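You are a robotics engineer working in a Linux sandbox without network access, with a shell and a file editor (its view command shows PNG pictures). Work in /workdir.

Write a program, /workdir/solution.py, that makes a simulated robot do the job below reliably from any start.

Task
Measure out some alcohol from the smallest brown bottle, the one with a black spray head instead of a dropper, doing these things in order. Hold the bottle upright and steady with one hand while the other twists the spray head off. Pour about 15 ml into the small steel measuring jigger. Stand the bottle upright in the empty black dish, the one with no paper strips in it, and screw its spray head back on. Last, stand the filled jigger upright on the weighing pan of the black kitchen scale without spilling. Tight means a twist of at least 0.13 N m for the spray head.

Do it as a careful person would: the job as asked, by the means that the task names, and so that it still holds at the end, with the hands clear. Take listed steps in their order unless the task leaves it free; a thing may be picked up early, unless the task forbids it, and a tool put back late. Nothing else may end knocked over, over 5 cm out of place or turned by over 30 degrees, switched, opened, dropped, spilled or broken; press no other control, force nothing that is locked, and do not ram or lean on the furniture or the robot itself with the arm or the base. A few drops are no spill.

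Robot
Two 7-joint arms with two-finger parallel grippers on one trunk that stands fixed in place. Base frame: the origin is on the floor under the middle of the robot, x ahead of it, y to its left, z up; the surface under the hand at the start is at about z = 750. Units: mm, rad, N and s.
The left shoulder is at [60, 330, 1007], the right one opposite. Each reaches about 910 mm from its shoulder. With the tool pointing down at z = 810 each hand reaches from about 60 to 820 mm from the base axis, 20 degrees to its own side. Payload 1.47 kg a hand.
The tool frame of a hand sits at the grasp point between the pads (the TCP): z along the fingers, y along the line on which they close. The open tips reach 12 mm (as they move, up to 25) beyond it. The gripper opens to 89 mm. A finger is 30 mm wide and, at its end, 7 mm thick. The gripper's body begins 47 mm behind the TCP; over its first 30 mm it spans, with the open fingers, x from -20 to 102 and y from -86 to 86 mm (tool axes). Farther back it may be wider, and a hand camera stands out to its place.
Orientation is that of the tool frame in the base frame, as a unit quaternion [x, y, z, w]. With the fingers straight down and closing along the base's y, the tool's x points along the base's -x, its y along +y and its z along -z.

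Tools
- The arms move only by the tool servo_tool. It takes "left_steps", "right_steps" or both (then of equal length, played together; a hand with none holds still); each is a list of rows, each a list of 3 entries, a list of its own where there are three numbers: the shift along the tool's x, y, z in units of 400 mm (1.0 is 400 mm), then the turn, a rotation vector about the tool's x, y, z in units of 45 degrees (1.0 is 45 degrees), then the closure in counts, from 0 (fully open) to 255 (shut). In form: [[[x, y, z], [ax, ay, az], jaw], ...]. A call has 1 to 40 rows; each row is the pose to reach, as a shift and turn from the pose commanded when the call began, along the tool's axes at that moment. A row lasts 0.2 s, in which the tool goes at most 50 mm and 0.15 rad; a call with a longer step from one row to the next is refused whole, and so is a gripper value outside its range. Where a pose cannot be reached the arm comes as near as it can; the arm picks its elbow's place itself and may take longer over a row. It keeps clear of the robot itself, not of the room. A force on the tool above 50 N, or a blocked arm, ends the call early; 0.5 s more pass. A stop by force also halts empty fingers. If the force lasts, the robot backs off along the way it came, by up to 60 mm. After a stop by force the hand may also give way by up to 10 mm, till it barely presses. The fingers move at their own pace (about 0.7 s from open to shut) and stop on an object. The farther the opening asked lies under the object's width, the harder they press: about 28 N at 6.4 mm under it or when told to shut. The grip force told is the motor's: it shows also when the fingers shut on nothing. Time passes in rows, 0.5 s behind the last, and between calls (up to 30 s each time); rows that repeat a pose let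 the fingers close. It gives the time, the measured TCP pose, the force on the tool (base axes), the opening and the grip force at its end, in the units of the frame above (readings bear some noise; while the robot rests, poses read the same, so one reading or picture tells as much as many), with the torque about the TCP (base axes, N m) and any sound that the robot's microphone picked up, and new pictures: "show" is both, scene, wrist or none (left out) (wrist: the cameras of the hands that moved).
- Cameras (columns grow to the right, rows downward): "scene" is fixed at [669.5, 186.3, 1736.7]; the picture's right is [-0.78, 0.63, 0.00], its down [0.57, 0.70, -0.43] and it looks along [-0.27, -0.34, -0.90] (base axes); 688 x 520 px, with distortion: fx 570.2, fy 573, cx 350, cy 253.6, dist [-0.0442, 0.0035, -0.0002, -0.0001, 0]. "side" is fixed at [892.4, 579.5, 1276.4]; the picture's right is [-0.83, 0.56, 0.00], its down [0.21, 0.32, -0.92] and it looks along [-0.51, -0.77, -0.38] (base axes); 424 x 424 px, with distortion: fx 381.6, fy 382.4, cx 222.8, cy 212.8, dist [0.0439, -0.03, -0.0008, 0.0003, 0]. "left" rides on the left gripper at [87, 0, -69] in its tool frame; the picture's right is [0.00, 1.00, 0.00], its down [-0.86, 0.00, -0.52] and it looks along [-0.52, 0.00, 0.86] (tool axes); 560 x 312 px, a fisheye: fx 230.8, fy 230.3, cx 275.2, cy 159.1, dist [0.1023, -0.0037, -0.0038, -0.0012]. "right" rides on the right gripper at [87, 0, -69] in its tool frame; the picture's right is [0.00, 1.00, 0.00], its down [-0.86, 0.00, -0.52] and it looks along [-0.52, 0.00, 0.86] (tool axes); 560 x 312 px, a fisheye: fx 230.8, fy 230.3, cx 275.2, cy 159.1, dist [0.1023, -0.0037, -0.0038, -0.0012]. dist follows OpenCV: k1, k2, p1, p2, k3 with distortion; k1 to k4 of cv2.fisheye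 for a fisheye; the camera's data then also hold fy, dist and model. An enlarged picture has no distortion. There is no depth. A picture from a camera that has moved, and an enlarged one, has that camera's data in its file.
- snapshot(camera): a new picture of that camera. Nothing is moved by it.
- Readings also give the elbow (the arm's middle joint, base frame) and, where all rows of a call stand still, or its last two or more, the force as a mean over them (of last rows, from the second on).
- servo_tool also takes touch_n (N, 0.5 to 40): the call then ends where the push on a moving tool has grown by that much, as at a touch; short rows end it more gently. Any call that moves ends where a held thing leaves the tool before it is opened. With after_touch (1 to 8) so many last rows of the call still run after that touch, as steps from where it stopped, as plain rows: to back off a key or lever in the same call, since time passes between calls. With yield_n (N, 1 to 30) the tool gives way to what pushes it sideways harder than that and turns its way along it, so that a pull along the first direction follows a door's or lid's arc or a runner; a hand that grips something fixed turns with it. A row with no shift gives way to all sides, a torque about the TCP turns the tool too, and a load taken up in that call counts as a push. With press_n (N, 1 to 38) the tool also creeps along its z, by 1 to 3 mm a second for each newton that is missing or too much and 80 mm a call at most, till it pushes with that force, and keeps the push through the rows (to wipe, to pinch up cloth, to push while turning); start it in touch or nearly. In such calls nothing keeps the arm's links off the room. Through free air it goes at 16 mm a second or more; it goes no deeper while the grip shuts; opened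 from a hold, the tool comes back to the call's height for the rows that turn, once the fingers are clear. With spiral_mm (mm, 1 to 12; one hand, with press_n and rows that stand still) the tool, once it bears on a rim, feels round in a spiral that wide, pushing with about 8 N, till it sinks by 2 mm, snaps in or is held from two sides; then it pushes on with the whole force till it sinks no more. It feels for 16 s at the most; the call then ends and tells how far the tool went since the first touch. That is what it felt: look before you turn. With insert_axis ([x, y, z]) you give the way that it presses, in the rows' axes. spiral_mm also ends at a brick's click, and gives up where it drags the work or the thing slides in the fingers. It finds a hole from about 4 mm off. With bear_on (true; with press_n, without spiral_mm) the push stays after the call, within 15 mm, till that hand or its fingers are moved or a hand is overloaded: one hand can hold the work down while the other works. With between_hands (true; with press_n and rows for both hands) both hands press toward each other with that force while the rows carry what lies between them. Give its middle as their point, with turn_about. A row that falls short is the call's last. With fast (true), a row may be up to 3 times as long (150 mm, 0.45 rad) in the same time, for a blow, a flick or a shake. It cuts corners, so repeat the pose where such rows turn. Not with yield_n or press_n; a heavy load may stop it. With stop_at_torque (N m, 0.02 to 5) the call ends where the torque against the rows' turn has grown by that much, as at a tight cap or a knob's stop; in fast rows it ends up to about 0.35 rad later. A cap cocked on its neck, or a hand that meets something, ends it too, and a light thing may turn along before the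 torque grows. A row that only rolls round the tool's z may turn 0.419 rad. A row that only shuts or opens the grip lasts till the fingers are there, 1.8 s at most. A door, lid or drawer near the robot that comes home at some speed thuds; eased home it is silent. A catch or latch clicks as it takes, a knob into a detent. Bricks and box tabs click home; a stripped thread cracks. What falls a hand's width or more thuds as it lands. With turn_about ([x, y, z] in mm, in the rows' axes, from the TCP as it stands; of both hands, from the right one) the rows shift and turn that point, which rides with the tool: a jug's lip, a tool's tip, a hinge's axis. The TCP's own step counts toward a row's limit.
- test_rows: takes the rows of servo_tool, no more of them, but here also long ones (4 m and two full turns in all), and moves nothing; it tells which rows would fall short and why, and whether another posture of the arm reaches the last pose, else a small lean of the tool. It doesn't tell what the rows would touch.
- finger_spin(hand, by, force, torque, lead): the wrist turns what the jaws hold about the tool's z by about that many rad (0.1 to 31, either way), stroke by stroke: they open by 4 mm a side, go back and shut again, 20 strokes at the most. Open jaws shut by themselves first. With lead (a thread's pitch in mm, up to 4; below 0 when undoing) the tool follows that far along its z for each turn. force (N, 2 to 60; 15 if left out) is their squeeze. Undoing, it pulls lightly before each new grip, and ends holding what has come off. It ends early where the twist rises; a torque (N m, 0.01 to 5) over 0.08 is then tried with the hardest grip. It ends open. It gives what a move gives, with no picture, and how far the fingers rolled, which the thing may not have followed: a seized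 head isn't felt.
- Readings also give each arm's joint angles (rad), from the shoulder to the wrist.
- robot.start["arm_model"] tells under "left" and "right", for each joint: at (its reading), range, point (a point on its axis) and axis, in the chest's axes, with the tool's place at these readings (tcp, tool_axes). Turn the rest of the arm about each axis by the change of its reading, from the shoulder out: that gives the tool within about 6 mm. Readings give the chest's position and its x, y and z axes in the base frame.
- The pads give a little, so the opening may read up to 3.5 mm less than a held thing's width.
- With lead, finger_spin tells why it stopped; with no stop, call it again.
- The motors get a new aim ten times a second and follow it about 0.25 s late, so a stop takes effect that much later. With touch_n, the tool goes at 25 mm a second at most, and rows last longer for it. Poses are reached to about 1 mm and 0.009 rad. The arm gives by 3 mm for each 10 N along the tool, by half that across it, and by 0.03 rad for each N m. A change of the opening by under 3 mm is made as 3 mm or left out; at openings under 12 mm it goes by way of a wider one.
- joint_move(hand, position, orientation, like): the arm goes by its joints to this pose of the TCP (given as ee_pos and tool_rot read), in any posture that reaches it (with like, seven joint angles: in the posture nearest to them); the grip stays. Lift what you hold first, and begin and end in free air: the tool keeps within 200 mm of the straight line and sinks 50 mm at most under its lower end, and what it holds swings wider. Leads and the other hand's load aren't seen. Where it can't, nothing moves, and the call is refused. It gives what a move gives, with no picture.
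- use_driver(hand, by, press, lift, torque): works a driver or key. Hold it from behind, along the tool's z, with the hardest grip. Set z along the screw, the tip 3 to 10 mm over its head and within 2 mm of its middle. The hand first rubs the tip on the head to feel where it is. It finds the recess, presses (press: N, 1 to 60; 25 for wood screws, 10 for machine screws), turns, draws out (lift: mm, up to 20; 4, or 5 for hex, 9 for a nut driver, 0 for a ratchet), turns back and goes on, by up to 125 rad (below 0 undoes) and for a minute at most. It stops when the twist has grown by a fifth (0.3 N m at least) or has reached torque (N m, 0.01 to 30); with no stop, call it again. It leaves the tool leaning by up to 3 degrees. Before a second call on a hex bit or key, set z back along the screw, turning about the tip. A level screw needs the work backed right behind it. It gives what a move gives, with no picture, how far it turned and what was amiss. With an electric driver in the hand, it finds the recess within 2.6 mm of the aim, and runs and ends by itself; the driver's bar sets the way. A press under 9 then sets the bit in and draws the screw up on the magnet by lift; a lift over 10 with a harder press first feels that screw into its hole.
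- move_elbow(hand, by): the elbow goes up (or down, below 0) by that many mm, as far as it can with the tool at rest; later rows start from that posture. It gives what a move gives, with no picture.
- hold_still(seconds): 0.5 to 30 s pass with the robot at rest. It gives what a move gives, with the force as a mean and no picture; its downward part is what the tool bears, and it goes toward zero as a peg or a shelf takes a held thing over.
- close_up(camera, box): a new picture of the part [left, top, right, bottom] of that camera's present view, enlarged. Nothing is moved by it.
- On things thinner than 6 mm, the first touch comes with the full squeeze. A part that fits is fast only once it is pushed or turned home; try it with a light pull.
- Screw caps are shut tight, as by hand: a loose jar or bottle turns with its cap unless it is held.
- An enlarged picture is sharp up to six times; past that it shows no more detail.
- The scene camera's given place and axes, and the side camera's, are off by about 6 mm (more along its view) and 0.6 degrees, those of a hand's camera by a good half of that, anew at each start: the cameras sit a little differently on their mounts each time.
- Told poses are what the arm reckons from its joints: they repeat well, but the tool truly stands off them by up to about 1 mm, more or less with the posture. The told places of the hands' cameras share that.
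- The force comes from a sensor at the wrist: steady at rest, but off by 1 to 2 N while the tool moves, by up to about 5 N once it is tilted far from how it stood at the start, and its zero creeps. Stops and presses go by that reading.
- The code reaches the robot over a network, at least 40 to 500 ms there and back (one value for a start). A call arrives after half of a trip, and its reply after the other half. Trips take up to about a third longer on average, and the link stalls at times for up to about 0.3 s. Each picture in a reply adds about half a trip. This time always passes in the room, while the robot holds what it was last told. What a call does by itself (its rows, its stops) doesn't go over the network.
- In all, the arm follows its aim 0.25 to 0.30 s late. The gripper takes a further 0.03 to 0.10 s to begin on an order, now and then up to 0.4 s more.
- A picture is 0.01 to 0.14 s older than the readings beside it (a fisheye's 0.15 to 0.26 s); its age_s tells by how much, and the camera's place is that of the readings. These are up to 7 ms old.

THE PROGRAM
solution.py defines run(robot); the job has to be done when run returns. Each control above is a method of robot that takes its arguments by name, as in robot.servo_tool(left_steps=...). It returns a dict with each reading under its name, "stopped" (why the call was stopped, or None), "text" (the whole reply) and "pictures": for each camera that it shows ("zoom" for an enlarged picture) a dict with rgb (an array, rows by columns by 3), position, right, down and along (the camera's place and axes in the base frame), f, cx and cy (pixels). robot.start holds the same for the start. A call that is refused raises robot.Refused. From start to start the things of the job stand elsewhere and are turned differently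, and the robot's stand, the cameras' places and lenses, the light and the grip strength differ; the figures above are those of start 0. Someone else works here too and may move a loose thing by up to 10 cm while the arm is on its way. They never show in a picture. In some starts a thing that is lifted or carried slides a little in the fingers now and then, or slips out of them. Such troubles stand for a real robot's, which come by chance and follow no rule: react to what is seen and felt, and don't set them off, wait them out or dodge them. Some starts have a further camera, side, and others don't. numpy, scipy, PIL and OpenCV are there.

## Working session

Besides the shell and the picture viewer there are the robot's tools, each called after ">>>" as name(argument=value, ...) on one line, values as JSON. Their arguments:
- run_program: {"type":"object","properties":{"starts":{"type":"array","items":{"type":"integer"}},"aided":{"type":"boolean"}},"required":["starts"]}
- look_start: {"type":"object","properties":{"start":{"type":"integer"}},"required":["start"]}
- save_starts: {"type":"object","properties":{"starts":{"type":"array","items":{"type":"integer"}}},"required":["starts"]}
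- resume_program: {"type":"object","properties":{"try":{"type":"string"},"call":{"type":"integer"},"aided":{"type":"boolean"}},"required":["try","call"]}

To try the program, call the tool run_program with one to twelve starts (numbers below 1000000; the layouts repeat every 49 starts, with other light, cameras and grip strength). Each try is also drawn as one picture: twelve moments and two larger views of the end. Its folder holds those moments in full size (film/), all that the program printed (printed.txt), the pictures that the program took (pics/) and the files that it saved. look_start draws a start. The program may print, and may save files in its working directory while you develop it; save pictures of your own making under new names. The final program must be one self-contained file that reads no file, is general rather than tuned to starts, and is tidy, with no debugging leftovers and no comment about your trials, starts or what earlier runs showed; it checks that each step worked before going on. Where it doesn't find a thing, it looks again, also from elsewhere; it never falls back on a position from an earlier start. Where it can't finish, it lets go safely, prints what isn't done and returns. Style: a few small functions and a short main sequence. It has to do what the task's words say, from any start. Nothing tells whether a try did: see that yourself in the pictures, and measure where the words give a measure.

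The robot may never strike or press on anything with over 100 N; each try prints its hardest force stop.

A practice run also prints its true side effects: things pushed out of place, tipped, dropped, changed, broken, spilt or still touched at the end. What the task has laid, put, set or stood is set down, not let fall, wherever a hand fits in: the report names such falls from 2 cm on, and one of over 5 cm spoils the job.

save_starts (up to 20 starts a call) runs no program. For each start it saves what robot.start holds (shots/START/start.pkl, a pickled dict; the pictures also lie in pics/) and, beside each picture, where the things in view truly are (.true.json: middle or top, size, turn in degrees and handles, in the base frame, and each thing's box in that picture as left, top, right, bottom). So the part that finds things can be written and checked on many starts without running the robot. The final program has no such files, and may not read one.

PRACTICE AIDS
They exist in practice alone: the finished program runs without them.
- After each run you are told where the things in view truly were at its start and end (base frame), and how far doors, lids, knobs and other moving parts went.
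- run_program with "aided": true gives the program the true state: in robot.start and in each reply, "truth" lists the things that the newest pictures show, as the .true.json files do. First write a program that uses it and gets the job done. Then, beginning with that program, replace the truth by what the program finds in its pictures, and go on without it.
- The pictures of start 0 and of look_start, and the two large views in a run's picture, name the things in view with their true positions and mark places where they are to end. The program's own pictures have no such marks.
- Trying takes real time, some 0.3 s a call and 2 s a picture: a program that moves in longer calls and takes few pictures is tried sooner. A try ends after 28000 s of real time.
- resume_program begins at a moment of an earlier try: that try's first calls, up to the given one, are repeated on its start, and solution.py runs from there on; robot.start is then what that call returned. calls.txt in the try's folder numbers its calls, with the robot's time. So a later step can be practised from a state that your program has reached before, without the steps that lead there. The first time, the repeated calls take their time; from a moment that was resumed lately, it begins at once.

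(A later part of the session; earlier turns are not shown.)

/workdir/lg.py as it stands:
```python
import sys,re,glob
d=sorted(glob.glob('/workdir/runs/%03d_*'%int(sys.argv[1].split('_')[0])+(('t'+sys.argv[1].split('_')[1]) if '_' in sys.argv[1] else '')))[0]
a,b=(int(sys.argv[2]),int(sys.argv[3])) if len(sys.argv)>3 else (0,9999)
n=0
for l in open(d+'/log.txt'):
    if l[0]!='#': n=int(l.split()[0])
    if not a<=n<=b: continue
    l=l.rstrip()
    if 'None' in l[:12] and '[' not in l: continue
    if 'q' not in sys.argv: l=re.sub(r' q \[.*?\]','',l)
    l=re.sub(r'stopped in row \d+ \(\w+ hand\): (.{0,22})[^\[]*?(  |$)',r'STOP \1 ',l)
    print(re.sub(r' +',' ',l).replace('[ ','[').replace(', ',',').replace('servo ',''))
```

>>> run_program(starts=[24,30,31,32,33,34,35,36,37,38,39], aided=true)

```text
start 24: the program ran to its end; ended at 368 s after 196 calls; force stops 0; side effects: none; picture: runs/046_start24/film.png
truly, at the start (base frame, mm): spray bottle middle [775.0, -144.0, 790.0], turned -50.0 degrees; jigger middle [773.0, 97.0, 793.0], turned -90.0 degrees; empty dish middle [448.0, -267.0, 765.0], turned 43.0 degrees; kitchen scale pan top [438.0, 130.0, 768.0], turned -90.0 degrees; kitchen scale tare button middle [334.0, 75.0, 769.0], slid to -0.0 (shut 0.0, open 2.0); kitchen scale middle [420.0, 130.0, 759.0], turned -90.0 degrees; spray button middle [775.0, -144.0, 854.0], slid to -0.0 (shut 0.0, open 4.0); spray head middle [775.0, -144.0, 801.0], turned -50.0 degrees
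truly, at the end (base frame, mm): spray bottle middle [447.0, -267.0, 795.0], turned -68.0 degrees; jigger middle [439.0, 137.0, 811.0], turned 152.0 degrees; empty dish middle [448.0, -267.0, 765.0], turned 43.0 degrees; kitchen scale pan top [438.0, 130.0, 768.0], turned -90.0 degrees; spray button middle [447.0, -267.0, 859.0], slid to -0.0 (shut 0.0, open 4.0); spray head middle [447.0, -267.0, 806.0], turned -19.0 degrees; ink pad middle [610.0, 675.0, 758.0], turned -90.0 degrees; used glove middle [641.0, 398.0, 764.0]; rubber stamp middle [545.0, 785.0, 789.0], turned -90.0 degrees; metal sheet middle [679.0, -488.0, 751.0], turned -93.0 degrees
truly, parts that move: kitchen scale tare button slides from 0 (shut) to 2 (open) mm: -0 at the start, -0 to -0 on the way, -0 at the end; spray button slides from 0 (shut) to 4 (open) mm: -0 at the start, -0 to -0 on the way, -0 at the end

start 30: the program ran to its end; ended at 515 s after 254 calls; force stops 0; side effects: none; picture: runs/046_start30/film.png
truly, at the start (base frame, mm): spray bottle middle [775.0, -144.0, 790.0], turned -50.0 degrees; jigger middle [773.0, 97.0, 793.0], turned -90.0 degrees; empty dish middle [457.0, -263.0, 765.0], turned 142.0 degrees; kitchen scale pan top [438.0, 130.0, 768.0], turned -90.0 degrees; kitchen scale tare button middle [334.0, 75.0, 769.0], slid to -0.0 (shut 0.0, open 2.0); kitchen scale middle [420.0, 130.0, 759.0], turned -90.0 degrees
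truly, at the end (base frame, mm): spray bottle middle [457.0, -266.0, 795.0], turned -85.0 degrees; jigger middle [437.0, 127.0, 811.0], turned -68.0 degrees; empty dish middle [457.0, -263.0, 765.0], turned 142.0 degrees; kitchen scale pan top [438.0, 130.0, 768.0], turned -90.0 degrees; spray button middle [457.0, -266.0, 859.0], slid to -0.0 (shut 0.0, open 4.0); spray head middle [457.0, -266.0, 806.0], turned 155.0 degrees; ink pad middle [610.0, 675.0, 758.0], turned -90.0 degrees; used glove middle [641.0, 398.0, 764.0]; rubber stamp middle [545.0, 785.0, 789.0], turned -90.0 degrees; metal sheet middle [679.0, -488.0, 751.0], turned -93.0 degrees
truly, parts that move: kitchen scale tare button slides from 0 (shut) to 2 (open) mm: -0 at the start, -0 to -0 on the way, -0 at the end; spray button slides from 0 (shut) to 4 (open) mm: -0 at the start, -0 to -0 on the way, -0 at the end

start 31: the program ran to its end; ended at 397 s after 196 calls; force stops 0; side effects: none; picture: runs/046_start31/film.png
truly, at the start (base frame, mm): spray bottle middle [725.0, -94.0, 790.0], turned -50.0 degrees; jigger middle [785.0, -6.0, 793.0], turned -158.0 degrees; empty dish middle [387.0, -197.0, 765.0], turned -169.0 degrees; kitchen scale pan top [388.0, 180.0, 768.0], turned -90.0 degrees; kitchen scale middle [370.0, 180.0, 759.0], turned -90.0 degrees; kitchen scale tare button middle [284.0, 125.0, 769.0], slid to -0.0 (shut 0.0, open 2.0); spray button middle [725.0, -94.0, 854.0], slid to -0.0 (shut 0.0, open 4.0); spray head middle [725.0, -94.0, 801.0], turned -50.0 degrees; record card middle [598.0, 164.0, 751.0], turned -88.0 degrees; candle jar middle [689.0, -351.0, 798.0], turned -20.0 degrees; scent strip middle [733.0, -249.0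, 783.0], turned -120.0 degrees
truly, at the end (base frame, mm): spray bottle middle [385.0, -199.0, 795.0], turned -69.0 degrees; jigger middle [384.0, 179.0, 811.0], turned -129.0 degrees; empty dish middle [387.0, -197.0, 765.0], turned -169.0 degrees; kitchen scale pan top [388.0, 180.0, 768.0], turned -90.0 degrees; used glove middle [591.0, 448.0, 764.0]; spray button middle [385.0, -199.0, 859.0], slid to -0.0 (shut 0.0, open 4.0); spray head middle [385.0, -199.0, 806.0], turned -2.0 degrees; scent menu middle [620.0, 447.0, 751.0], turned -88.0 degrees; metal sheet middle [629.0, -438.0, 751.0], turned -93.0 degrees; ink pad middle [560.0, 725.0, 758.0], turned -90.0 degrees; metal sheet middle [633.0, 374.0, 750.0], turned -89.0 degrees; paper straw middle [611.0, 329.0, 756.0], turned 177.0 degrees
truly, parts that move: kitchen scale tare button slides from 0 (shut) to 2 (open) mm: -0 at the start, -0 to -0 on the way, -0 at the end; spray button slides from 0 (shut) to 4 (open) mm: -0 at the start, -0 to -0 on the way, -0 at the end

start 32: the program ran to its end; ended at 450 s after 203 calls; force stops 0; side effects: none; picture: runs/046_start32/film.png
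truly, at the start (base frame, mm): spray bottle middle [725.0, -144.0, 790.0], turned -50.0 degrees; jigger middle [713.0, 137.0, 793.0], turned -87.0 degrees; empty dish middle [449.0, -238.0, 765.0], turned -27.0 degrees; kitchen scale pan top [388.0, 130.0, 768.0], turned -90.0 degrees; kitchen scale middle [370.0, 130.0, 759.0], turned -90.0 degrees; kitchen scale tare button middle [284.0, 75.0, 769.0], slid to -0.0 (shut 0.0, open 2.0); record card middle [598.0, 114.0, 751.0], turned -88.0 degrees; paper straw middle [611.0, 279.0, 756.0], turned 177.0 degrees; instruction card middle [635.0, 263.0, 752.0], turned -90.0 degrees; scent menu middle [640.0, 270.0, 751.0], turned -91.0 degrees; spray button middle [725.0, -144.0, 854.0], slid to -0.0 (shut 0.0, open 4.0)
truly, at the end (base frame, mm): spray bottle middle [450.0, -236.0, 795.0], turned -107.0 degrees; jigger middle [383.0, 129.0, 811.0], turned -65.0 degrees; empty dish middle [449.0, -238.0, 765.0], turned -27.0 degrees; kitchen scale pan top [388.0, 130.0, 768.0], turned -90.0 degrees; spray button middle [450.0, -236.0, 859.0], slid to -0.0 (shut 0.0, open 4.0); spray head middle [450.0, -236.0, 806.0], turned -55.0 degrees; ink pad middle [560.0, 675.0, 758.0], turned -90.0 degrees; used glove middle [591.0, 398.0, 764.0]; metal sheet middle [629.0, -488.0, 751.0], turned -93.0 degrees; rubber stamp middle [495.0, 785.0, 789.0], turned -90.0 degrees; scent menu middle [620.0, 397.0, 751.0], turned -88.0 degrees; candle jar middle [689.0, -401.0, 798.0], turned -20.0 degrees
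truly, parts that move: kitchen scale tare button slides from 0 (shut) to 2 (open) mm: -0 at the start, -0 to -0 on the way, -0 at the end; spray button slides from 0 (shut) to 4 (open) mm: -0 at the start, -0 to -0 on the way, -0 at the end

start 33: the program ran to its end; ended at 276 s after 172 calls; force stops 0; side effects: spray/cap is still touched; picture: runs/046_start33/film.png
truly, at the start (base frame, mm): spray bottle middle [725.0, -194.0, 790.0], turned -50.0 degrees; jigger middle [701.0, 66.0, 793.0], turned 67.0 degrees; empty dish middle [251.0, -135.0, 765.0], turned 86.0 degrees; kitchen scale pan top [388.0, 80.0, 768.0], turned -90.0 degrees; kitchen scale middle [370.0, 80.0, 759.0], turned -90.0 degrees; kitchen scale tare button middle [284.0, 25.0, 769.0], slid to -0.0 (shut 0.0, open 2.0); record card middle [598.0, 64.0, 751.0], turned -88.0 degrees; paper straw middle [611.0, 229.0, 756.0], turned 177.0 degrees; instruction card middle [635.0, 213.0, 752.0], turned -90.0 degrees; scent menu middle [640.0, 220.0, 751.0], turned -91.0 degrees
truly, at the end (base frame, mm): spray bottle middle [252.0, -136.0, 795.0], turned -125.0 degrees; jigger middle [540.0, -90.0, 793.0], turned 14.0 degrees; empty dish middle [251.0, -135.0, 765.0], turned 86.0 degrees; kitchen scale pan top [388.0, 80.0, 768.0], turned -90.0 degrees; ink pad middle [560.0, 625.0, 758.0], turned -90.0 degrees; rubber stamp middle [495.0, 735.0, 789.0], turned -90.0 degrees; used glove middle [591.0, 348.0, 764.0]; dial middle [520.0, 825.0, 798.0], turned to 0.0 degrees (shut 0.0, open 355.0); scent menu middle [620.0, 347.0, 751.0], turned -88.0 degrees
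truly, parts that move: kitchen scale tare button slides from 0 (shut) to 2 (open) mm: -0 at the start, -0 to -0 on the way, -0 at the end; spray button slides from 0 (shut) to 4 (open) mm: -0 at the start, -0 to -0 on the way, -0 at the end; dial turns from 0 (shut) to 355 (open) degrees: 0 at the start, 0 to 0 on the way, 0 at the end
Not done: screwing the spray head on; standing 15 ml on the scale (the right arm finds no way).

start 34: the program ran to its end; ended at 414 s after 203 calls; force stops 0; side effects: none; picture: runs/046_start34/film.png
truly, at the start (base frame, mm): spray bottle middle [725.0, -44.0, 790.0], turned -50.0 degrees; jigger middle [723.0, 197.0, 793.0], turned -90.0 degrees; empty dish middle [421.0, -218.0, 765.0], turned -38.0 degrees; kitchen scale pan top [388.0, 230.0, 768.0], turned -90.0 degrees; kitchen scale tare button middle [284.0, 175.0, 769.0], slid to -0.0 (shut 0.0, open 2.0); kitchen scale middle [370.0, 230.0, 759.0], turned -90.0 degrees; spray button middle [725.0, -44.0, 854.0], slid to -0.0 (shut 0.0, open 4.0)
truly, at the end (base frame, mm): spray bottle middle [422.0, -220.0, 795.0], turned -67.0 degrees; jigger middle [384.0, 231.0, 811.0], turned -83.0 degrees; empty dish middle [421.0, -218.0, 765.0], turned -38.0 degrees; kitchen scale pan top [388.0, 230.0, 768.0], turned -90.0 degrees; spray button middle [422.0, -220.0, 859.0], slid to -0.0 (shut 0.0, open 4.0); used glove middle [591.0, 498.0, 764.0]; spray head middle [422.0, -220.0, 806.0], turned -8.0 degrees; scent menu middle [620.0, 497.0, 751.0], turned -88.0 degrees; paper straw middle [611.0, 379.0, 756.0], turned 177.0 degrees; metal sheet middle [633.0, 424.0, 750.0], turned -89.0 degrees; metal sheet middle [629.0, -388.0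, 751.0], turned -93.0 degrees; kitchen scale middle [370.0, 230.0, 759.0], turned -90.0 degrees; instruction card middle [635.0, 363.0, 752.0], turned -90.0 degrees; scent menu middle [640.0, 370.0, 751.0], turned -91.0 degrees
truly, parts that move: kitchen scale tare button slides from 0 (shut) to 2 (open) mm: -0 at the start, -0 to -0 on the way, -0 at the end; spray button slides from 0 (shut) to 4 (open) mm: -0 at the start, -0 to -0 on the way, -0 at the end

start 35: the program ran to its end; ended at 417 s after 200 calls; force stops 0; side effects: none; picture: runs/046_start35/film.png
truly, at the start (base frame, mm): spray bottle middle [725.0, -194.0, 790.0], turned -50.0 degrees; jigger middle [787.0, -105.0, 793.0], turned 126.0 degrees; empty dish middle [339.0, -313.0, 765.0], turned 103.0 degrees; kitchen scale pan top [388.0, 80.0, 768.0], turned -90.0 degrees; kitchen scale middle [370.0, 80.0, 759.0], turned -90.0 degrees; kitchen scale tare button middle [284.0, 25.0, 769.0], slid to -0.0 (shut 0.0, open 2.0); spray button middle [725.0, -194.0, 854.0], slid to -0.0 (shut 0.0, open 4.0); spray head middle [725.0, -194.0, 801.0], turned -50.0 degrees
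truly, at the end (base frame, mm): spray bottle middle [341.0, -313.0, 795.0], turned -106.0 degrees; jigger middle [386.0, 79.0, 811.0], turned 171.0 degrees; empty dish middle [339.0, -313.0, 765.0], turned 103.0 degrees; kitchen scale pan top [388.0, 80.0, 768.0], turned -90.0 degrees; spray button middle [341.0, -313.0, 859.0], slid to -0.0 (shut 0.0, open 4.0); spray head middle [341.0, -313.0, 806.0], turned -51.0 degrees; ink pad middle [560.0, 625.0, 758.0], turned -90.0 degrees; rubber stamp middle [495.0, 735.0, 789.0], turned -90.0 degrees; metal sheet middle [629.0, -538.0, 751.0], turned -93.0 degrees; used glove middle [591.0, 348.0, 764.0]; candle jar middle [689.0, -451.0, 798.0], turned -20.0 degrees; dial middle [520.0, 825.0, 798.0], turned to 0.0 degrees (shut 0.0, open 355.0); scent menu middle [620.0, 347.0, 751.0], turned -88.0 degrees
truly, parts that move: kitchen scale tare button slides from 0 (shut) to 2 (open) mm: -0 at the start, -0 to -0 on the way, -0 at the end; spray button slides from 0 (shut) to 4 (open) mm: -0 at the start, -0 to -0 on the way, -0 at the end; dial turns from 0 (shut) to 355 (open) degrees: 0 at the start, 0 to 0 on the way, 0 at the end

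start 36: the program ran to its end; ended at 375 s after 208 calls; force stops 0; side effects: none; picture: runs/046_start36/film.png
truly, at the start (base frame, mm): spray bottle middle [725.0, -144.0, 790.0], turned -50.0 degrees; jigger middle [723.0, 98.0, 793.0], turned -90.0 degrees; empty dish middle [317.0, -275.0, 765.0], turned 64.0 degrees; kitchen scale pan top [388.0, 130.0, 768.0], turned -90.0 degrees; kitchen scale middle [370.0, 130.0, 759.0], turned -90.0 degrees; kitchen scale tare button middle [284.0, 75.0, 769.0], slid to -0.0 (shut 0.0, open 2.0); record card middle [598.0, 114.0, 751.0], turned -88.0 degrees
truly, at the end (base frame, mm): spray bottle middle [318.0, -276.0, 795.0], turned -89.0 degrees; jigger middle [383.0, 130.0, 811.0], turned -121.0 degrees; empty dish middle [317.0, -275.0, 765.0], turned 64.0 degrees; kitchen scale pan top [388.0, 130.0, 768.0], turned -90.0 degrees; spray button middle [318.0, -276.0, 859.0], slid to -0.0 (shut 0.0, open 4.0); spray head middle [318.0, -276.0, 806.0], turned -29.0 degrees; ink pad middle [560.0, 675.0, 758.0], turned -90.0 degrees; used glove middle [591.0, 398.0, 764.0]; metal sheet middle [629.0, -488.0, 751.0], turned -93.0 degrees; rubber stamp middle [495.0, 785.0, 789.0], turned -90.0 degrees; scent menu middle [620.0, 397.0, 751.0], turned -88.0 degrees; candle jar middle [689.0, -401.0, 798.0], turned -20.0 degrees
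truly, parts that move: kitchen scale tare button slides from 0 (shut) to 2 (open) mm: -0 at the start, -0 to -0 on the way, -0 at the end; spray button slides from 0 (shut) to 4 (open) mm: -0 at the start, -0 to -0 on the way, -0 at the end

start 37: the program ran to its end; ended at 405 s after 198 calls; force stops 0; side effects: none; picture: runs/046_start37/film.png
truly, at the start (base frame, mm): spray bottle middle [725.0, -44.0, 790.0], turned -50.0 degrees; jigger middle [928.0, 232.0, 793.0], turned 172.0 degrees; empty dish middle [299.0, 20.0, 765.0], turned -6.0 degrees; kitchen scale pan top [388.0, 230.0, 768.0], turned -90.0 degrees; kitchen scale middle [370.0, 230.0, 759.0], turned -90.0 degrees; kitchen scale tare button middle [284.0, 175.0, 769.0], slid to -0.0 (shut 0.0, open 2.0); record card middle [598.0, 214.0, 751.0], turned -88.0 degrees; paper straw middle [611.0, 379.0, 756.0], turned 177.0 degrees; instruction card middle [635.0, 363.0, 752.0], turned -90.0 degrees; scent menu middle [640.0, 370.0, 751.0], turned -91.0 degrees; metal sheet middle [633.0, 424.0, 750.0], turned -89.0 degrees; paper straw middle [695.0, 116.0, 754.0], turned -92.0 degrees
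truly, at the end (base frame, mm): spray bottle middle [295.0, 19.0, 795.0], turned -158.0 degrees; jigger middle [386.0, 227.0, 811.0], turned 174.0 degrees; empty dish middle [299.0, 20.0, 765.0], turned -6.0 degrees; kitchen scale pan top [388.0, 230.0, 768.0], turned -90.0 degrees; used glove middle [591.0, 498.0, 764.0]; scent menu middle [620.0, 497.0, 751.0], turned -88.0 degrees; paper straw middle [611.0, 379.0, 756.0], turned 177.0 degrees; metal sheet middle [633.0, 424.0, 750.0], turned -89.0 degrees; metal sheet middle [629.0, -388.0, 751.0], turned -93.0 degrees; kitchen scale middle [370.0, 230.0, 759.0], turned -90.0 degrees; instruction card middle [635.0, 363.0, 752.0], turned -90.0 degrees; scent menu middle [640.0, 370.0, 751.0], turned -91.0 degrees
truly, parts that move: kitchen scale tare button slides from 0 (shut) to 2 (open) mm: -0 at the start, -0 to -0 on the way, -0 at the end; spray button slides from 0 (shut) to 4 (open) mm: -0 at the start, -0 to -0 on the way, -0 at the end

start 38: the program ran to its end; ended at 602 s after 285 calls; force stops 0; side effects: none; picture: runs/046_start38/film.png
truly, at the start (base frame, mm): spray bottle middle [725.0, -144.0, 790.0], turned -50.0 degrees; jigger middle [711.0, 126.0, 793.0], turned 25.0 degrees; empty dish middle [238.0, -113.0, 765.0], turned 178.0 degrees; kitchen scale pan top [388.0, 130.0, 768.0], turned -90.0 degrees; kitchen scale middle [370.0, 130.0, 759.0], turned -90.0 degrees; kitchen scale tare button middle [284.0, 75.0, 769.0], slid to -0.0 (shut 0.0, open 2.0); record card middle [598.0, 114.0, 751.0], turned -88.0 degrees; paper straw middle [611.0, 279.0, 756.0], turned 177.0 degrees; instruction card middle [635.0, 263.0, 752.0], turned -90.0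 degrees
truly, at the end (base frame, mm): spray bottle middle [236.0, -114.0, 795.0], turned -41.0 degrees; jigger middle [384.0, 129.0, 811.0], turned 44.0 degrees; empty dish middle [238.0, -113.0, 765.0], turned 178.0 degrees; kitchen scale pan top [388.0, 130.0, 768.0], turned -90.0 degrees; ink pad middle [560.0, 675.0, 758.0], turned -90.0 degrees; used glove middle [591.0, 398.0, 764.0]; metal sheet middle [629.0, -488.0, 751.0], turned -93.0 degrees; scent menu middle [620.0, 397.0, 751.0], turned -88.0 degrees; rubber stamp middle [495.0, 785.0, 789.0], turned -90.0 degrees; candle jar middle [689.0, -401.0, 798.0], turned -20.0 degrees
truly, parts that move: kitchen scale tare button slides from 0 (shut) to 2 (open) mm: -0 at the start, -0 to -0 on the way, -0 at the end; spray button slides from 0 (shut) to 4 (open) mm: -0 at the start, -0 to -0 on the way, -0 at the end

start 39: the program ran to its end; ended at 381 s after 180 calls; force stops 0; side effects: spray/cap on the floor; picture: runs/046_start39/film.png
truly, at the start (base frame, mm): spray bottle middle [775.0, -144.0, 790.0], turned -50.0 degrees; jigger middle [803.0, -36.0, 793.0], turned 153.0 degrees; empty dish middle [310.0, -160.0, 765.0], turned 78.0 degrees; kitchen scale pan top [438.0, 130.0, 768.0], turned -90.0 degrees; kitchen scale tare button middle [334.0, 75.0, 769.0], slid to -0.0 (shut 0.0, open 2.0); kitchen scale middle [420.0, 130.0, 759.0], turned -90.0 degrees
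truly, at the end (base frame, mm): spray bottle middle [306.0, -164.0, 795.0], turned -44.0 degrees; jigger middle [500.0, -83.0, 793.0], turned 142.0 degrees; empty dish middle [310.0, -160.0, 765.0], turned 78.0 degrees; kitchen scale pan top [438.0, 130.0, 768.0], turned -90.0 degrees; ink pad middle [610.0, 675.0, 758.0], turned -90.0 degrees; used glove middle [641.0, 398.0, 764.0]; rubber stamp middle [545.0, 785.0, 789.0], turned -90.0 degrees; metal sheet middle [679.0, -488.0, 751.0], turned -93.0 degrees
truly, parts that move: kitchen scale tare button slides from 0 (shut) to 2 (open) mm: -0 at the start, -0 to -0 on the way, -0 at the end; spray button slides from 0 (shut) to 4 (open) mm: -0 at the start, -0 to -0 on the way, -0 at the end
Not done: screwing the spray head on; standing 15 ml on the scale (lost the grip on the spray head).
```

```bash
cd /workdir; python ev.py 46; python lg.py 46_33 138 175 q | cut -c1-220; echo; python lg.py 46_39 84 96 | cut -c1-240;  python lg.py 46_39 140 180 | cut -c1-240
```

```text
24 | slid(0.90,0.7) final 13.08 | pour 78 [8.7, 10.0, 12.4, 13.8] turned 361.99
30 | 85:LOSS 85:heard slid(0.89,0.3) 160:search fallen head final 15.29 | pour 79 [9.7, 11.3, 13.4, 14.5] turned 502.64
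31 | slid(0.92,-1.7) final 14.92 | pour 79 [11.0, 11.7, 13.4, 14.5] turned 361.41
32 | slid(0.91,-2.0) final 15.67 | pour 79 [12.4, 13.4, 14.9, 15.7] turned 361.94
33 | slid(0.90,0.3) FAILED the right arm finds no way 151:heard | pour 79 [10.3, 12.0, 13.1, 14.9] turned 
34 | slid(0.89,0.0) final 14.92 | pour 79 [11.0, 11.7, 13.4, 14.9] turned 361.58
35 | slid(0.89,1.0) final 14.17 | pour 78 [9.7, 11.3, 12.7, 14.2] turned 362.75
36 | slid(0.89,-0.3) final 15.67 | pour 79 [10.3, 12.0, 12.7, 14.9] turned 361.56
37 | slid(0.87,0.0) final 13.81 | pour 77 [8.7, 11.0, 12.4, 14.2] turned 362.62
38 | slid(0.89,0.0) 173:search fallen head 207: row 21 (left hand): the arm was blocked (forearm  final 14.92 | pour 79 [11.7, 11.7, 12.4, 14.2] turned 362.78
39 | 55: row 7 (left hand): the arm was blocked; the comma 78: row 10 (left hand): the arm was blocked (forearm  slid(0.80,1.3) FAILED lost the grip on the spray head  167:heard | pour 78 [10.0, 11.3, 12.7, 14.5] turned 53.47
138 236.3 l [408.7 -55.9 935.8 -152.7 45.1] F [0.6 0.3 -0.4] Tz -0.03 w 37.2 q [1. 0.6 -0.7 1.6 0.9 1.7 -2.4] bottle[403,-59,882,30,-122]
# fine dish 0.48 [252. -135.6 750. 0. ] | true [251,-135,750,0,86] v48
140 238.8 l [257.9 -131.5 937. -152.9 14.9] F [1.4 1.5 0. ] Tz 0.07 w 37.2 q [1.1 0.6 -0.4 1.8 1.2 1.8 -2.5] bottle[250,-136,895,0,-125]
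141 241.1 l [258.8 -132.7 841.6 -152.6 15. ] F [1.3 1.5 -0.1] Tz 0.08 w 37.2 q [1. 0.8 -0.4 1.8 1.3 1.8 -2.6] bottle[251,-137,800,0,-125]
142 246.8 l [259.8 -132.3 796.7 -152.5 15. ] F [1.3 1.6 0.6] Tz 0.09 w 37.2 q [1. 0.9 -0.4 1.7 1.3 1.8 -2.7] STOP the force on the tool bottle[252,-136,755,0,-125]
143 248.2 l [258.8 -131.9 796.9 -152.6 15. ] F [1.4 1.6 0.7] Tz 0.08 w 54.0 q [1. 0.9 -0.4 1.7 1.3 1.8 -2.7]
144 249.2 l [258.8 -131.9 796.8 -152.5 15. ] F [1.4 1.4 0.9] Tz 0.06 w 54.0 q [1. 0.9 -0.4 1.7 1.3 1.8 -2.7]
145 250.5 l [259.3 -132. 796.8 -152.4 14.9] F [1.8 1.4 0.7] Tz 0.06 w 37.2 q [1. 0.9 -0.4 1.7 1.3 1.8 -2.7]
# neck bottle 0.42 [253.7 -135. 755. 0. ] [252. -135.6 755. 0. ] | true [252,-136,755,0,-125] v49
147 254.8 r joint [618.4 -276.6 1226.6 -82.3 109. ] F [-0.7 -0.5 0.6] Tz 0.09 w 21.7 q [1.1 -0.5 -0.8 2.1 1.4 0. -0.2] head[655,-260,1196,80,-52]
148 257.1 r joint [512.6 -91.4 1239.8 53.7 16.5] F [-0.5 -0.8 0.3] Tz 0.04 w 21.7 q [1.3 -0.7 -0.8 2.2 0.9 0.4 -0.7] head[531,-55,1212,78,100]
149 260.5 r joint [343.8 -46.5 1486.6 -47.2 -90. ] F [-0.8 -0.3 0.5] Tz 0.02 w 21.7 q [0.2 -0.7 0.1 2.2 -0.8 -0.5 -0.6] head[372,-19,1472,110,108]
150 262.7 r joint [306. 41.2 1377.1 -114.7 -168.7] F [-0.7 -0.3 0.5] Tz 0.01 w 21.7 q [-0. -0.7 0.4 2.2 -1.2 -0.7 -0.6] head[328,76,1364,96,105]
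# FAILED the right arm finds no way
151 264.7 r [306.1 41. 1377.6 -114.5 -168.3] F [-0.5 -0.3 0.7] Tz 0.03 w 59.7 q [-0. -0.7 0.4 2.2 -1.2 -0.7 -0.6] heard head[279,101,1161,124,-55]
152 265.9 l [259.1 -132.1 796.8 -152.6 14.9] F [1.4 1.3 0.7] Tz 0.07 w 37.2 q [1. 0.9 -0.4 1.7 1.3 1.8 -2.7] STOP the force on the tool head[280,102,1161,124,-55]
153 267.4 l [259.1 -132.1 796.8 -152.6 14.9] F [1.2 1.5 0.7] Tz 0.07 w 60.0 q [1. 0.9 -0.4 1.7 1.3 1.8 -2.7]
154 271.1 l [258.8 -132.6 1009.5 -152.5 14.8] F [1.2 1.4 0.9] Tz 0.06 w 60.0 q [1.1 0.4 -0.5 1.8 1.2 1.9 -2.3] the left upper arm leant on something,up to 9 N head[221,191,1273,119,-55]
155 272.6 l [259. -132.6 1009.5 -152.5 14.8] F [1.4 1.5 0.7] Tz 0.06 w 88.9 q [1.1 0.4 -0.5 1.8 1.2 1.9 -2.3]
156 275.5 l joint [400.1 520.1 1099.5 -40.1 64.9] F [0.7 0.5 -0.2] Tz -0.04 w 88.9 q [0.7 -1. -0.9 2.1 -0.4 1.4 -0.8]

84 209.5 r [620.3 -27.4 858.9 -27. 90.1] F [0.2 0. -0.6] Tz 0.0 w 21.7 stops so far head[622,-29,776,1,77]
85 214.3 r [620.9 -28.3 993.1 -61.6 90.2] F [-0.1 -0.2 -0.6] Tz 0.0 w 21.7 stops so far head[622,-30,910,0,42]
86 219.2 r joint [400.1 -520.2 1100.1 39.8 65.1] F [0.4 -0.2 -0.2] Tz 0.02 w 21.7 stops so far head[414,-510,1020,25,142]
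87 224.1 l [616.2 -17.9 936. -61.6 15.2] F [1.6 -1.4 -1.1] Tz -0.12 w 36.3 stops so far bottle[622,-29,891,0,16]
# bring bottle 1.03 [467.9 91.3 930.3 -79.5 45. ] -61.60 | true [622,-29,891,0,16]
88 227.7 l [468.4 92.6 929.6 -79.6 44.9] F [0.5 -0.4 -1. ] Tz -0.06 w 36.3 stops so far bottle[469,84,873,30,-1]
89 None l close bottle[470,84,873,30,-1]
# fine jigger 0.91 [499.7 -80. 750. 0. ] | true [500,-81,750,0,142] v21
90 230.6 l [486.8 -11. 905.6 -79.2 60.3] F [0.1 -0.1 -1. ] Tz -0.02 w 36.3 stops so far bottle[487,-17,849,45,2]
91 None l close bottle[487,-17,848,45,2]
# slid 0.80 [0. -0.6 1.3] v22
# fine jigger 0.70 [500. -80. 750. 0.] | true [500,-81,750,0,142] v23
93 234.8 l [492.7 -42.5 867.5 -79.5 73.8] F [-0.1 0. -0.7] Tz 0.0 w 36.3 stops so far bottle[493,-45,814,59,4]
# level 0.95 [500.3 -81.4 752.1] 30.50 0.88 v24
# pour 59 0.00
95 237.1 l [493.8 -42.6 865.6 -79.5 75.9] F [0.1 0. -0.9] Tz -0.03 w 36.3 stops so far bottle[494,-45,813,61,4]
96 None l close bottle[493,-45,814,61,4]
# level 0.96 [500.3 -81. 751.6] 30.50 0.88 v25
# pour 61 0.00
140 302.3 l [313.3 -152.5 796.9 -119.9 14.9] F [-0.2 0.5 -1.5] Tz 0.01 w 36.3 stops so far bottle[306,-164,755,0,-43]
# neck bottle 0.84 [307.4 -162.3 755. 0. ] [309.6 -159. 755. 0. ] | true [306,-164,755,0,-43] v44
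142 306.4 r joint [333.8 -285.1 1171. -28.9 82.2] F [0.5 -0.4 -0.1] Tz 0.03 w 21.7 stops so far bottle[307,-164,755,0,-43] head[348,-274,1091,26,76]
143 308.9 r joint [311.1 -195.2 1111.2 -72.5 95.3] F [0.2 -0.4 -0.2] Tz 0.01 w 21.7 stops so far head[320,-190,1029,15,32]
144 313.2 r joint [443.3 -345.6 1226.6 -40.1 34.3] F [0.2 -0.3 -1. ] Tz 0.02 w 21.7 stops so far head[465,-374,1171,58,58]
145 315.6 r joint [564.1 -203.7 1286.1 94.6 115.9] F [0.6 0.1 -0.5] Tz -0.03 w 21.7 stops so far head[603,-218,1272,89,-115]
146 319.4 r joint [534.6 -161.2 1315.8 164. 150.8] F [0.5 0.7 -0.5] Tz -0.08 w 21.7 stops so far head[575,-152,1294,85,-88]
147 321.4 r joint [515.3 -89.1 1142.7 -178.5 131.7] F [0.1 -0.5 -1.1] Tz 0.07 w 21.7 stops so far head[542,-63,1094,65,-73]
148 324.4 r joint [307.2 -162.2 998.4 -120. 89.9] F [0.5 -0.3 -0.2] Tz 0.0 w 21.7 stops so far head[313,-154,920,36,-20]
149 326.6 r [307.7 -162.1 959.8 -84.9 89.8] F [-0.1 -0.4 -0.4] Tz 0.0 w 21.7 stops so far bottle[306,-164,755,0,-43] head[307,-152,881,36,15]
150 333.7 r [307.5 -162.7 899.3 -85. 90.1] F [0.4 -0.3 -0.4] Tz -0.01 w 21.7 stops so far bottle[307,-164,755,0,-43] head[307,-152,821,36,15]
151 338.2 r [306.9 -161.7 871.2 -85.1 89.9] F [0.1 0.2 0. ] Tz 0.0 w 21.7 STOP the force on the tool head[306,-152,792,36,15]
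152 339.9 r [306.9 -161.7 871.3 -85.1 89.9] F [0.1 -0.4 0. ] Tz 0.0 w 40.0 stops so far head[308,-145,797,55,9]
153 341.5 r [307.8 -162.9 888.2 -85.1 89.9] F [0.1 -0.5 -0.6] Tz -0.01 w 40.0 stops so far
154 344.6 r [306.6 -162. 850.8 -85.1 89.9] F [0.4 -0.5 0. ] Tz 0.0 w 40.0 stops so far
155 346.5 r [306.5 -161.9 851.1 -84.5 89.9] F [-0.5 -0.3 0.6] Tz 0.01 w 23.2 stops so far
156 350.5 r [307.8 -161. 851.6 -138.4 90.4] F [0.1 -0.3 -0.8] Tz 0.01 w 21.7 STOP the torque grew by the bottle[306,-164,755,0,-44] head[321,-149,798,54,-38]
# turned 53.47 True
157 352.4 r [307.8 -161. 851.6 -138.4 90.4] F [-0.2 -0.4 -0.7] Tz 0.0 w 32.5 stops so far head[321,-150,806,64,-40]
158 354.2 r [307.7 -160.9 849.8 -154.8 89.9] F [0. 0. 0.2] Tz 0.01 w 32.5 stops so far head[320,-150,806,64,-40]
159 355.8 r [308.1 -161.6 850.6 -154.8 89.9] F [0.7 -2.9 2.5] Tz 0.01 w 25.1 stops so far bottle[306,-163,755,0,-44] head[320,-149,806,63,-40]
# FAILED lost the grip on the spray head | true [320,-149,806,63,-40]
160 357.2 r [308.1 -161.5 850.6 -154.7 89.9] F [-0.2 -0.5 0.2] Tz 0.01 w 25.1 STOP the force on the tool 
161 359.0 r [307.9 -161.3 850.6 -154.7 90.2] F [0.1 -0.5 -0.2] Tz 0.0 w 59.5 stops so far head[320,-150,807,65,-42]
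162 362.1 r [308. -160.7 1010.2 -154.7 89.9] F [-0.1 -0.2 -0.4] Tz 0.0 w 59.5 stops so far
163 363.7 r [307.9 -160.7 1010. -154.7 89.8] F [-0.1 -0.3 -0.3] Tz 0.0 w 88.3 stops so far
164 367.5 r joint [400. -520.5 1099.9 40.2 65.1] F [-0.1 -0.8 -0.2] Tz 0.05 w 88.3 stops so far bottle[306,-164,755,0,-44]
165 368.9 l [312.8 -152.6 797. -120.6 14.9] F [0.1 -0.3 -1.5] Tz -0.01 w 36.3 STOP the force on the tool 
166 370.6 l [312.7 -152.6 797. -120.6 14.9] F [-0.1 0.1 -1.3] Tz 0.03 w 60.5 stops so far head[320,-150,808,66,-42]
167 374.6 l [312.7 -151.8 1009.6 -120.6 14.9] F [-0.1 0.5 -1.9] Tz 0.05 w 60.5 heard stops so far
168 376.5 l [312.6 -151.7 1009.4 -120.5 14.8] F [0. 0.5 -1.8] Tz 0.03 w 88.3 stops so far
169 379.9 l joint [399.6 520.4 1100.1 -39.9 65. ] F [0.6 -0.6 0.2] Tz 0.0 w 88.3 stops so far
```

View /workdir/v/d.png

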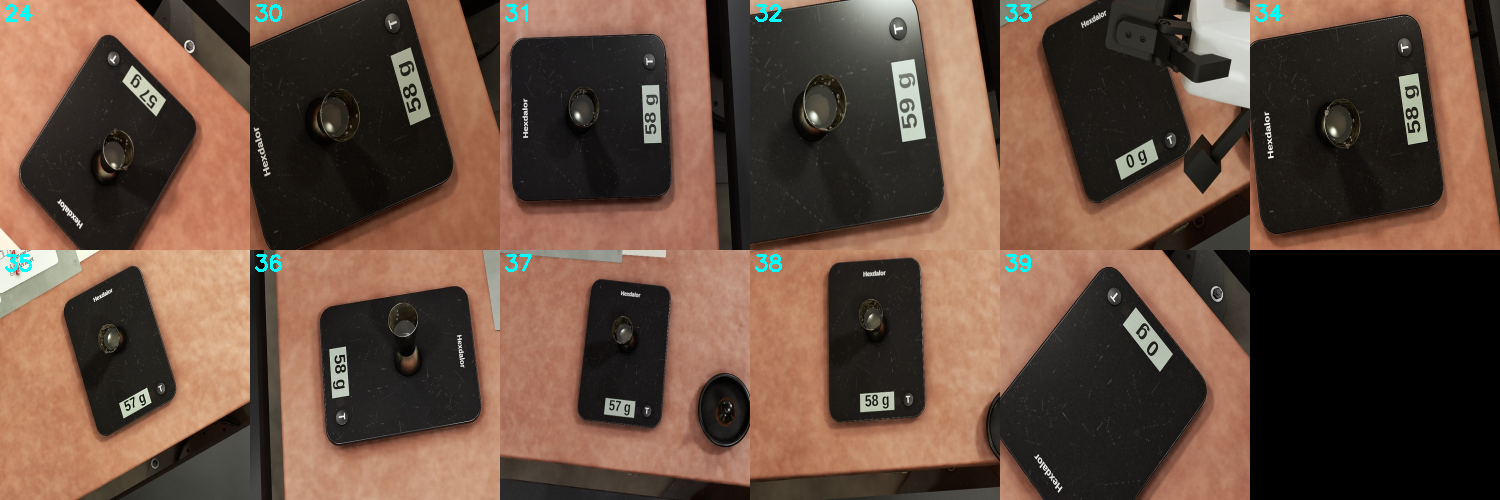

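```bash
cd /workdir; ls; wc -l src/*.py; cat src/a_base.py src/b_chain.py
```

```text
ana.py
body.py
body_rec.py
build.sh
e1.py
e2.py
e3.py
ed.py
ev.py
exp.sh
lg.py
lib0.py
lib1.py
log.txt
mont.py
pics
pv.py
runs
shots
solution.py
src
src_old29
src_old31
src_old38
src_old44
start0
t1.py
t10.py
t11.py
t12.py
t13.py
t14.py
t15.py
t16.py
t17.py
t18.py
t19.py
t2.py
t20.py
t21.py
t22.py
t23.py
t3.py
t4.py
t5.py
t6.py
t7.py
t8.py
t9.py
v
vis.py
   99 src/a_base.py
   72 src/b_chain.py
  183 src/c_vision.py
  162 src/d_arm.py
  121 src/e_scene.py
  447 src/f_job.py
   73 src/z_dev.py
 1157 total
"""Measure 15 ml out of the spray bottle into the jigger, close the bottle in the empty dish, weigh the jigger.

Lengths are in mm and angles in degrees. A pose is (x, y, z, heading, pitch): the fingers point along the
heading, so many degrees below level, and close along a level line. A place is (x, y, z, yaw) of a thing's foot.
"""
from collections import namedtuple
from contextlib import suppress

import cv2
import numpy as np
from scipy import ndimage
from scipy.spatial.transform import Rotation

TABLE = 750.0
UP = np.array([0.0, 0.0, 1.0])
# the thing held, the hand's pitch, the height of the grasp, how far the thing's axis lies beyond the TCP,
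# the opening to come in with and the width held
Grip = namedtuple('Grip', 'thing pitch height depth opening width')
GRIP = {'bottle': Grip('bottle', 15, 40, 8, 62, 37.2),
        'jigger': Grip('jigger', 30, 36, 5, 60, 30.4),
        'head': Grip('head', 8, 76, 15, 50, 22),
        'twist': Grip('head', 90, 93, 0, 36, 22),
        'fallen bottle': Grip('fallen bottle', 50, 29, 0, 80, 38.5),
        'fallen jigger': Grip('fallen jigger', 50, 29, 0, 80, 34),
        'fallen head': Grip('fallen head', 50, 29, 0, 60, 24),
        'raise bottle': Grip('fallen bottle', 105, 21, 8, 56, 37.2),
        'raise jigger': Grip('fallen jigger', 120, 26.5, 5, 56, 32.5),
        'raise head': Grip('fallen head', 98, 12, 15, 44, 22)}
CARRY = 140     # lift that clears the other things
STROKE = 35     # the twisting hand turns this far either way before it would meet the holding hand's camera
LOSS = 'the held thing left the tool'


class Failed(Exception):
    """A step did not work out."""


class Unreachable(Failed):
    """No hand gets at a thing."""


class Slipped(Failed):
    """What a hand held has slipped out of it."""


# ---------------------------------------------------------------- poses and paths

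def pointing(heading, pitch):
    heading, pitch = np.broadcast_arrays(np.radians(heading), np.radians(pitch))
    return np.stack([np.cos(heading) * np.cos(pitch), np.sin(heading) * np.cos(pitch), -np.sin(pitch)], -1)


def frame(pose):
    heading, pitch = pose[..., 3], pose[..., 4]
    return np.stack([pointing(heading, pitch - 90), pointing(heading - 90, 0), pointing(heading, pitch)], -1)


def grasp(kind, foot, heading, up=0, back=0, tilt=0):
    """Pose of a hand that holds a thing whose foot is there, or that waits so far above and behind it."""
    _, pitch, height, depth, _, _ = GRIP[kind]
    tcp = (np.asarray(foot)[..., :3] + UP * up + height * pointing(heading, tilt - 90)
           - (depth + back) * pointing(heading, pitch + tilt))
    return np.stack(np.broadcast_arrays(*np.moveaxis(tcp, -1, 0), heading, pitch + tilt), -1)


def approach(kind, foot, heading):
    """Key poses on the way to a thing: high up, where the camera sees all of it, and at it."""
    return [grasp(kind, foot, heading, 190, 60), grasp(kind, foot, heading, 30, 90), grasp(kind, foot, heading)]


def pouring(jigger, heading, tilt):
    """Pose that keeps the tilted bottle's lip over the jigger's middle and its body clear of the rim."""
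    height = np.interp(tilt, [0, 45, 65, 75, 90, 110], [115, 62, 30, 21, 15, 10])
    lip = jigger[:3] + UP * (85 + height) + 2 * pointing(heading, 0)
    return grasp('bottle', lip - 80 * pointing(heading, tilt - 90) - 7 * pointing(heading, tilt), heading, tilt=tilt)


def viewpoint(grip, place, heading):
    """Pose from which the camera sees a place past the thing that the hand carries."""
    return grasp(grip, place[:3] - 190 * pointing(heading, 0), heading, CARRY, tilt=30 * (grip == 'bottle'))


def scatter(middle, spread, seed, count=2000):
    """Trial headings about a middle one, and a small cost for leaving it."""
    off = np.random.default_rng(seed).uniform(-1, 1, count)
    return middle + spread * off, 0.3 * off ** 2


def trace(keys, step, turn):
    """Poses along straight legs between key poses, at most `step` and `turn` apart."""
    way = []
    for start, end in zip(keys, keys[1:]):
        leg = np.asarray(end) - start
        count = max(np.linalg.norm(leg[..., :3], axis=-1).max() / step,
                    np.linalg.norm(leg[..., 3:], axis=-1).max() / turn)
        way += [start + leg * part for part in np.linspace(0, 1, int(count) + 2)[1:]]
    return way


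class Chain:
    """An arm's kinematics, to foresee whether the servo gets along a path."""

    # balls (x, y, z, radius) that stand for the hand, in the tool frame
    HAND = np.array([[0, 36, 10, 8], [0, -36, 10, 8], [0, 38, -15, 9], [0, -38, -15, 9], [0, 58, -55, 22],
                     [0, -58, -55, 22], [0, 0, -85, 42], [-36, 0, -90, 22], [0, 0, -150, 42], [87, 0, -75, 20]])

    def __init__(self, start, side):
        model, chest = start['arm_model'][side], np.array(start['chest position'])
        self.zero, (self.low, self.high) = np.array(model['at']), np.array(model['range']).T
        self.points, self.axes = model['point'] + chest, np.array(model['axis'])
        self.tcp, self.tool = model['tcp'] + chest, np.array(model['tool_axes']).T
        self.cross = np.cross(np.eye(3), self.axes[:, None])
        self.columns = [(*(arm['point'][0] + chest)[:2], 80, 1080) for arm in start['arm_model'].values()]

    def forward(self, angles):
        """TCP, tool axes, joint places and joint axes for each row of joint angles."""
        turn = (angles - self.zero)[..., None, None]
        turns = np.eye(3) + np.sin(turn) * self.cross + (1 - np.cos(turn)) * (self.cross @ self.cross)
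        rotation, shift, points, axes = np.tile(np.eye(3), (len(angles), 1, 1)), 0, [], []
        for joint in range(7):
            points.append(rotation @ self.points[joint] + shift)
            axes.append(rotation @ self.axes[joint])
            rotation = rotation @ turns[:, joint]
            shift = points[-1] - rotation @ self.points[joint]
        return rotation @ self.tcp + shift, rotation @ self.tool, np.stack(points, 1), np.stack(axes, 1)

    def solve(self, poses, angles, rounds):
        """Least-motion steps of the joints toward the poses."""
        for _ in range(rounds):
            tcp, tool, points, axes = self.forward(angles)
            error = np.hstack([(poses[:, :3] - tcp) / 300, np.cross(tool, frame(poses), axis=1).sum(2) / 2])
            effect = np.concatenate([np.cross(axes, tcp[:, None] - points) / 300, axes], 2)
            normal = effect.transpose(0, 2, 1) @ effect + 1e-3 * np.eye(6)
            step = (effect @ np.linalg.solve(normal, error[..., None]))[..., 0]
            step /= np.maximum(1, np.abs(step).max(1, keepdims=True) / 0.4)
            angles = np.clip(angles + step, self.low, self.high)
        return angles

    def margins(self, poses, angles, obstacles):
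        """Reserves (1 or more is ample, below 0 fails) in reach, joint range, height and clearance."""
        tcp, tool, points, _ = self.forward(angles)
        miss = np.linalg.norm(tcp - poses[:, :3], axis=1) + 100 * np.abs(tool - frame(poses)).max((1, 2))
        balls = np.hstack([tcp[:, None] + self.HAND[:, :3] @ tool.transpose(0, 2, 1), points[:, 5:6]])
        x, y, radius, top = np.array([*obstacles, *self.columns]).T[..., None, None]
        beside, above = np.hypot(balls[..., 0] - x, balls[..., 1] - y) - radius, balls[..., 2] - top
        gaps = np.hypot(np.maximum(beside, 0), np.maximum(above, 0)).min(0) - [*self.HAND[:, 3], 60]
        return np.stack([2 - miss / 2, np.minimum(angles - self.low, self.high - angles).min(1) / 0.4 - 0.1,
                         (2.8 - angles[:, 3]) / 0.3, (points[:, 5, 2] - TABLE - 65) / 60,
                         (points[:, 3, 2] - TABLE - 130) / 80, gaps[:, :4].min(1) / 15, gaps[:, 4:].min(1) / 30], 1)

    def cost(self, keys, angles, obstacles):
        """How tight each path is for an arm that sets out in those postures; infinite where it fails."""
        alive, worst = np.arange(len(angles)), np.ones((len(angles), 7))
        for poses in [keys[0], *trace(keys, 50, 10)]:
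            before, angles = angles, self.solve(poses[alive], angles, 2)
            worst[alive] = np.minimum(worst[alive], self.margins(poses[alive], angles, obstacles))
            good = (worst[alive].min(1) > 0) & (np.abs(angles - before).max(1) < 0.5)
            alive, angles = alive[good], angles[good]
            if not len(alive):
                break
        cost = np.full(len(worst), np.inf)
        cost[alive] = ((1 - worst[alive]) ** 2).sum(1)
        return cost

    def postures(self, poses, now):
        """One posture for each pose, found from a random guess or from the present one."""
        guesses = 0.8 * np.random.default_rng(0).uniform(self.low, self.high, (len(poses), 7))
        guesses[::5] = now
        return self.solve(poses, guesses, 25)
```

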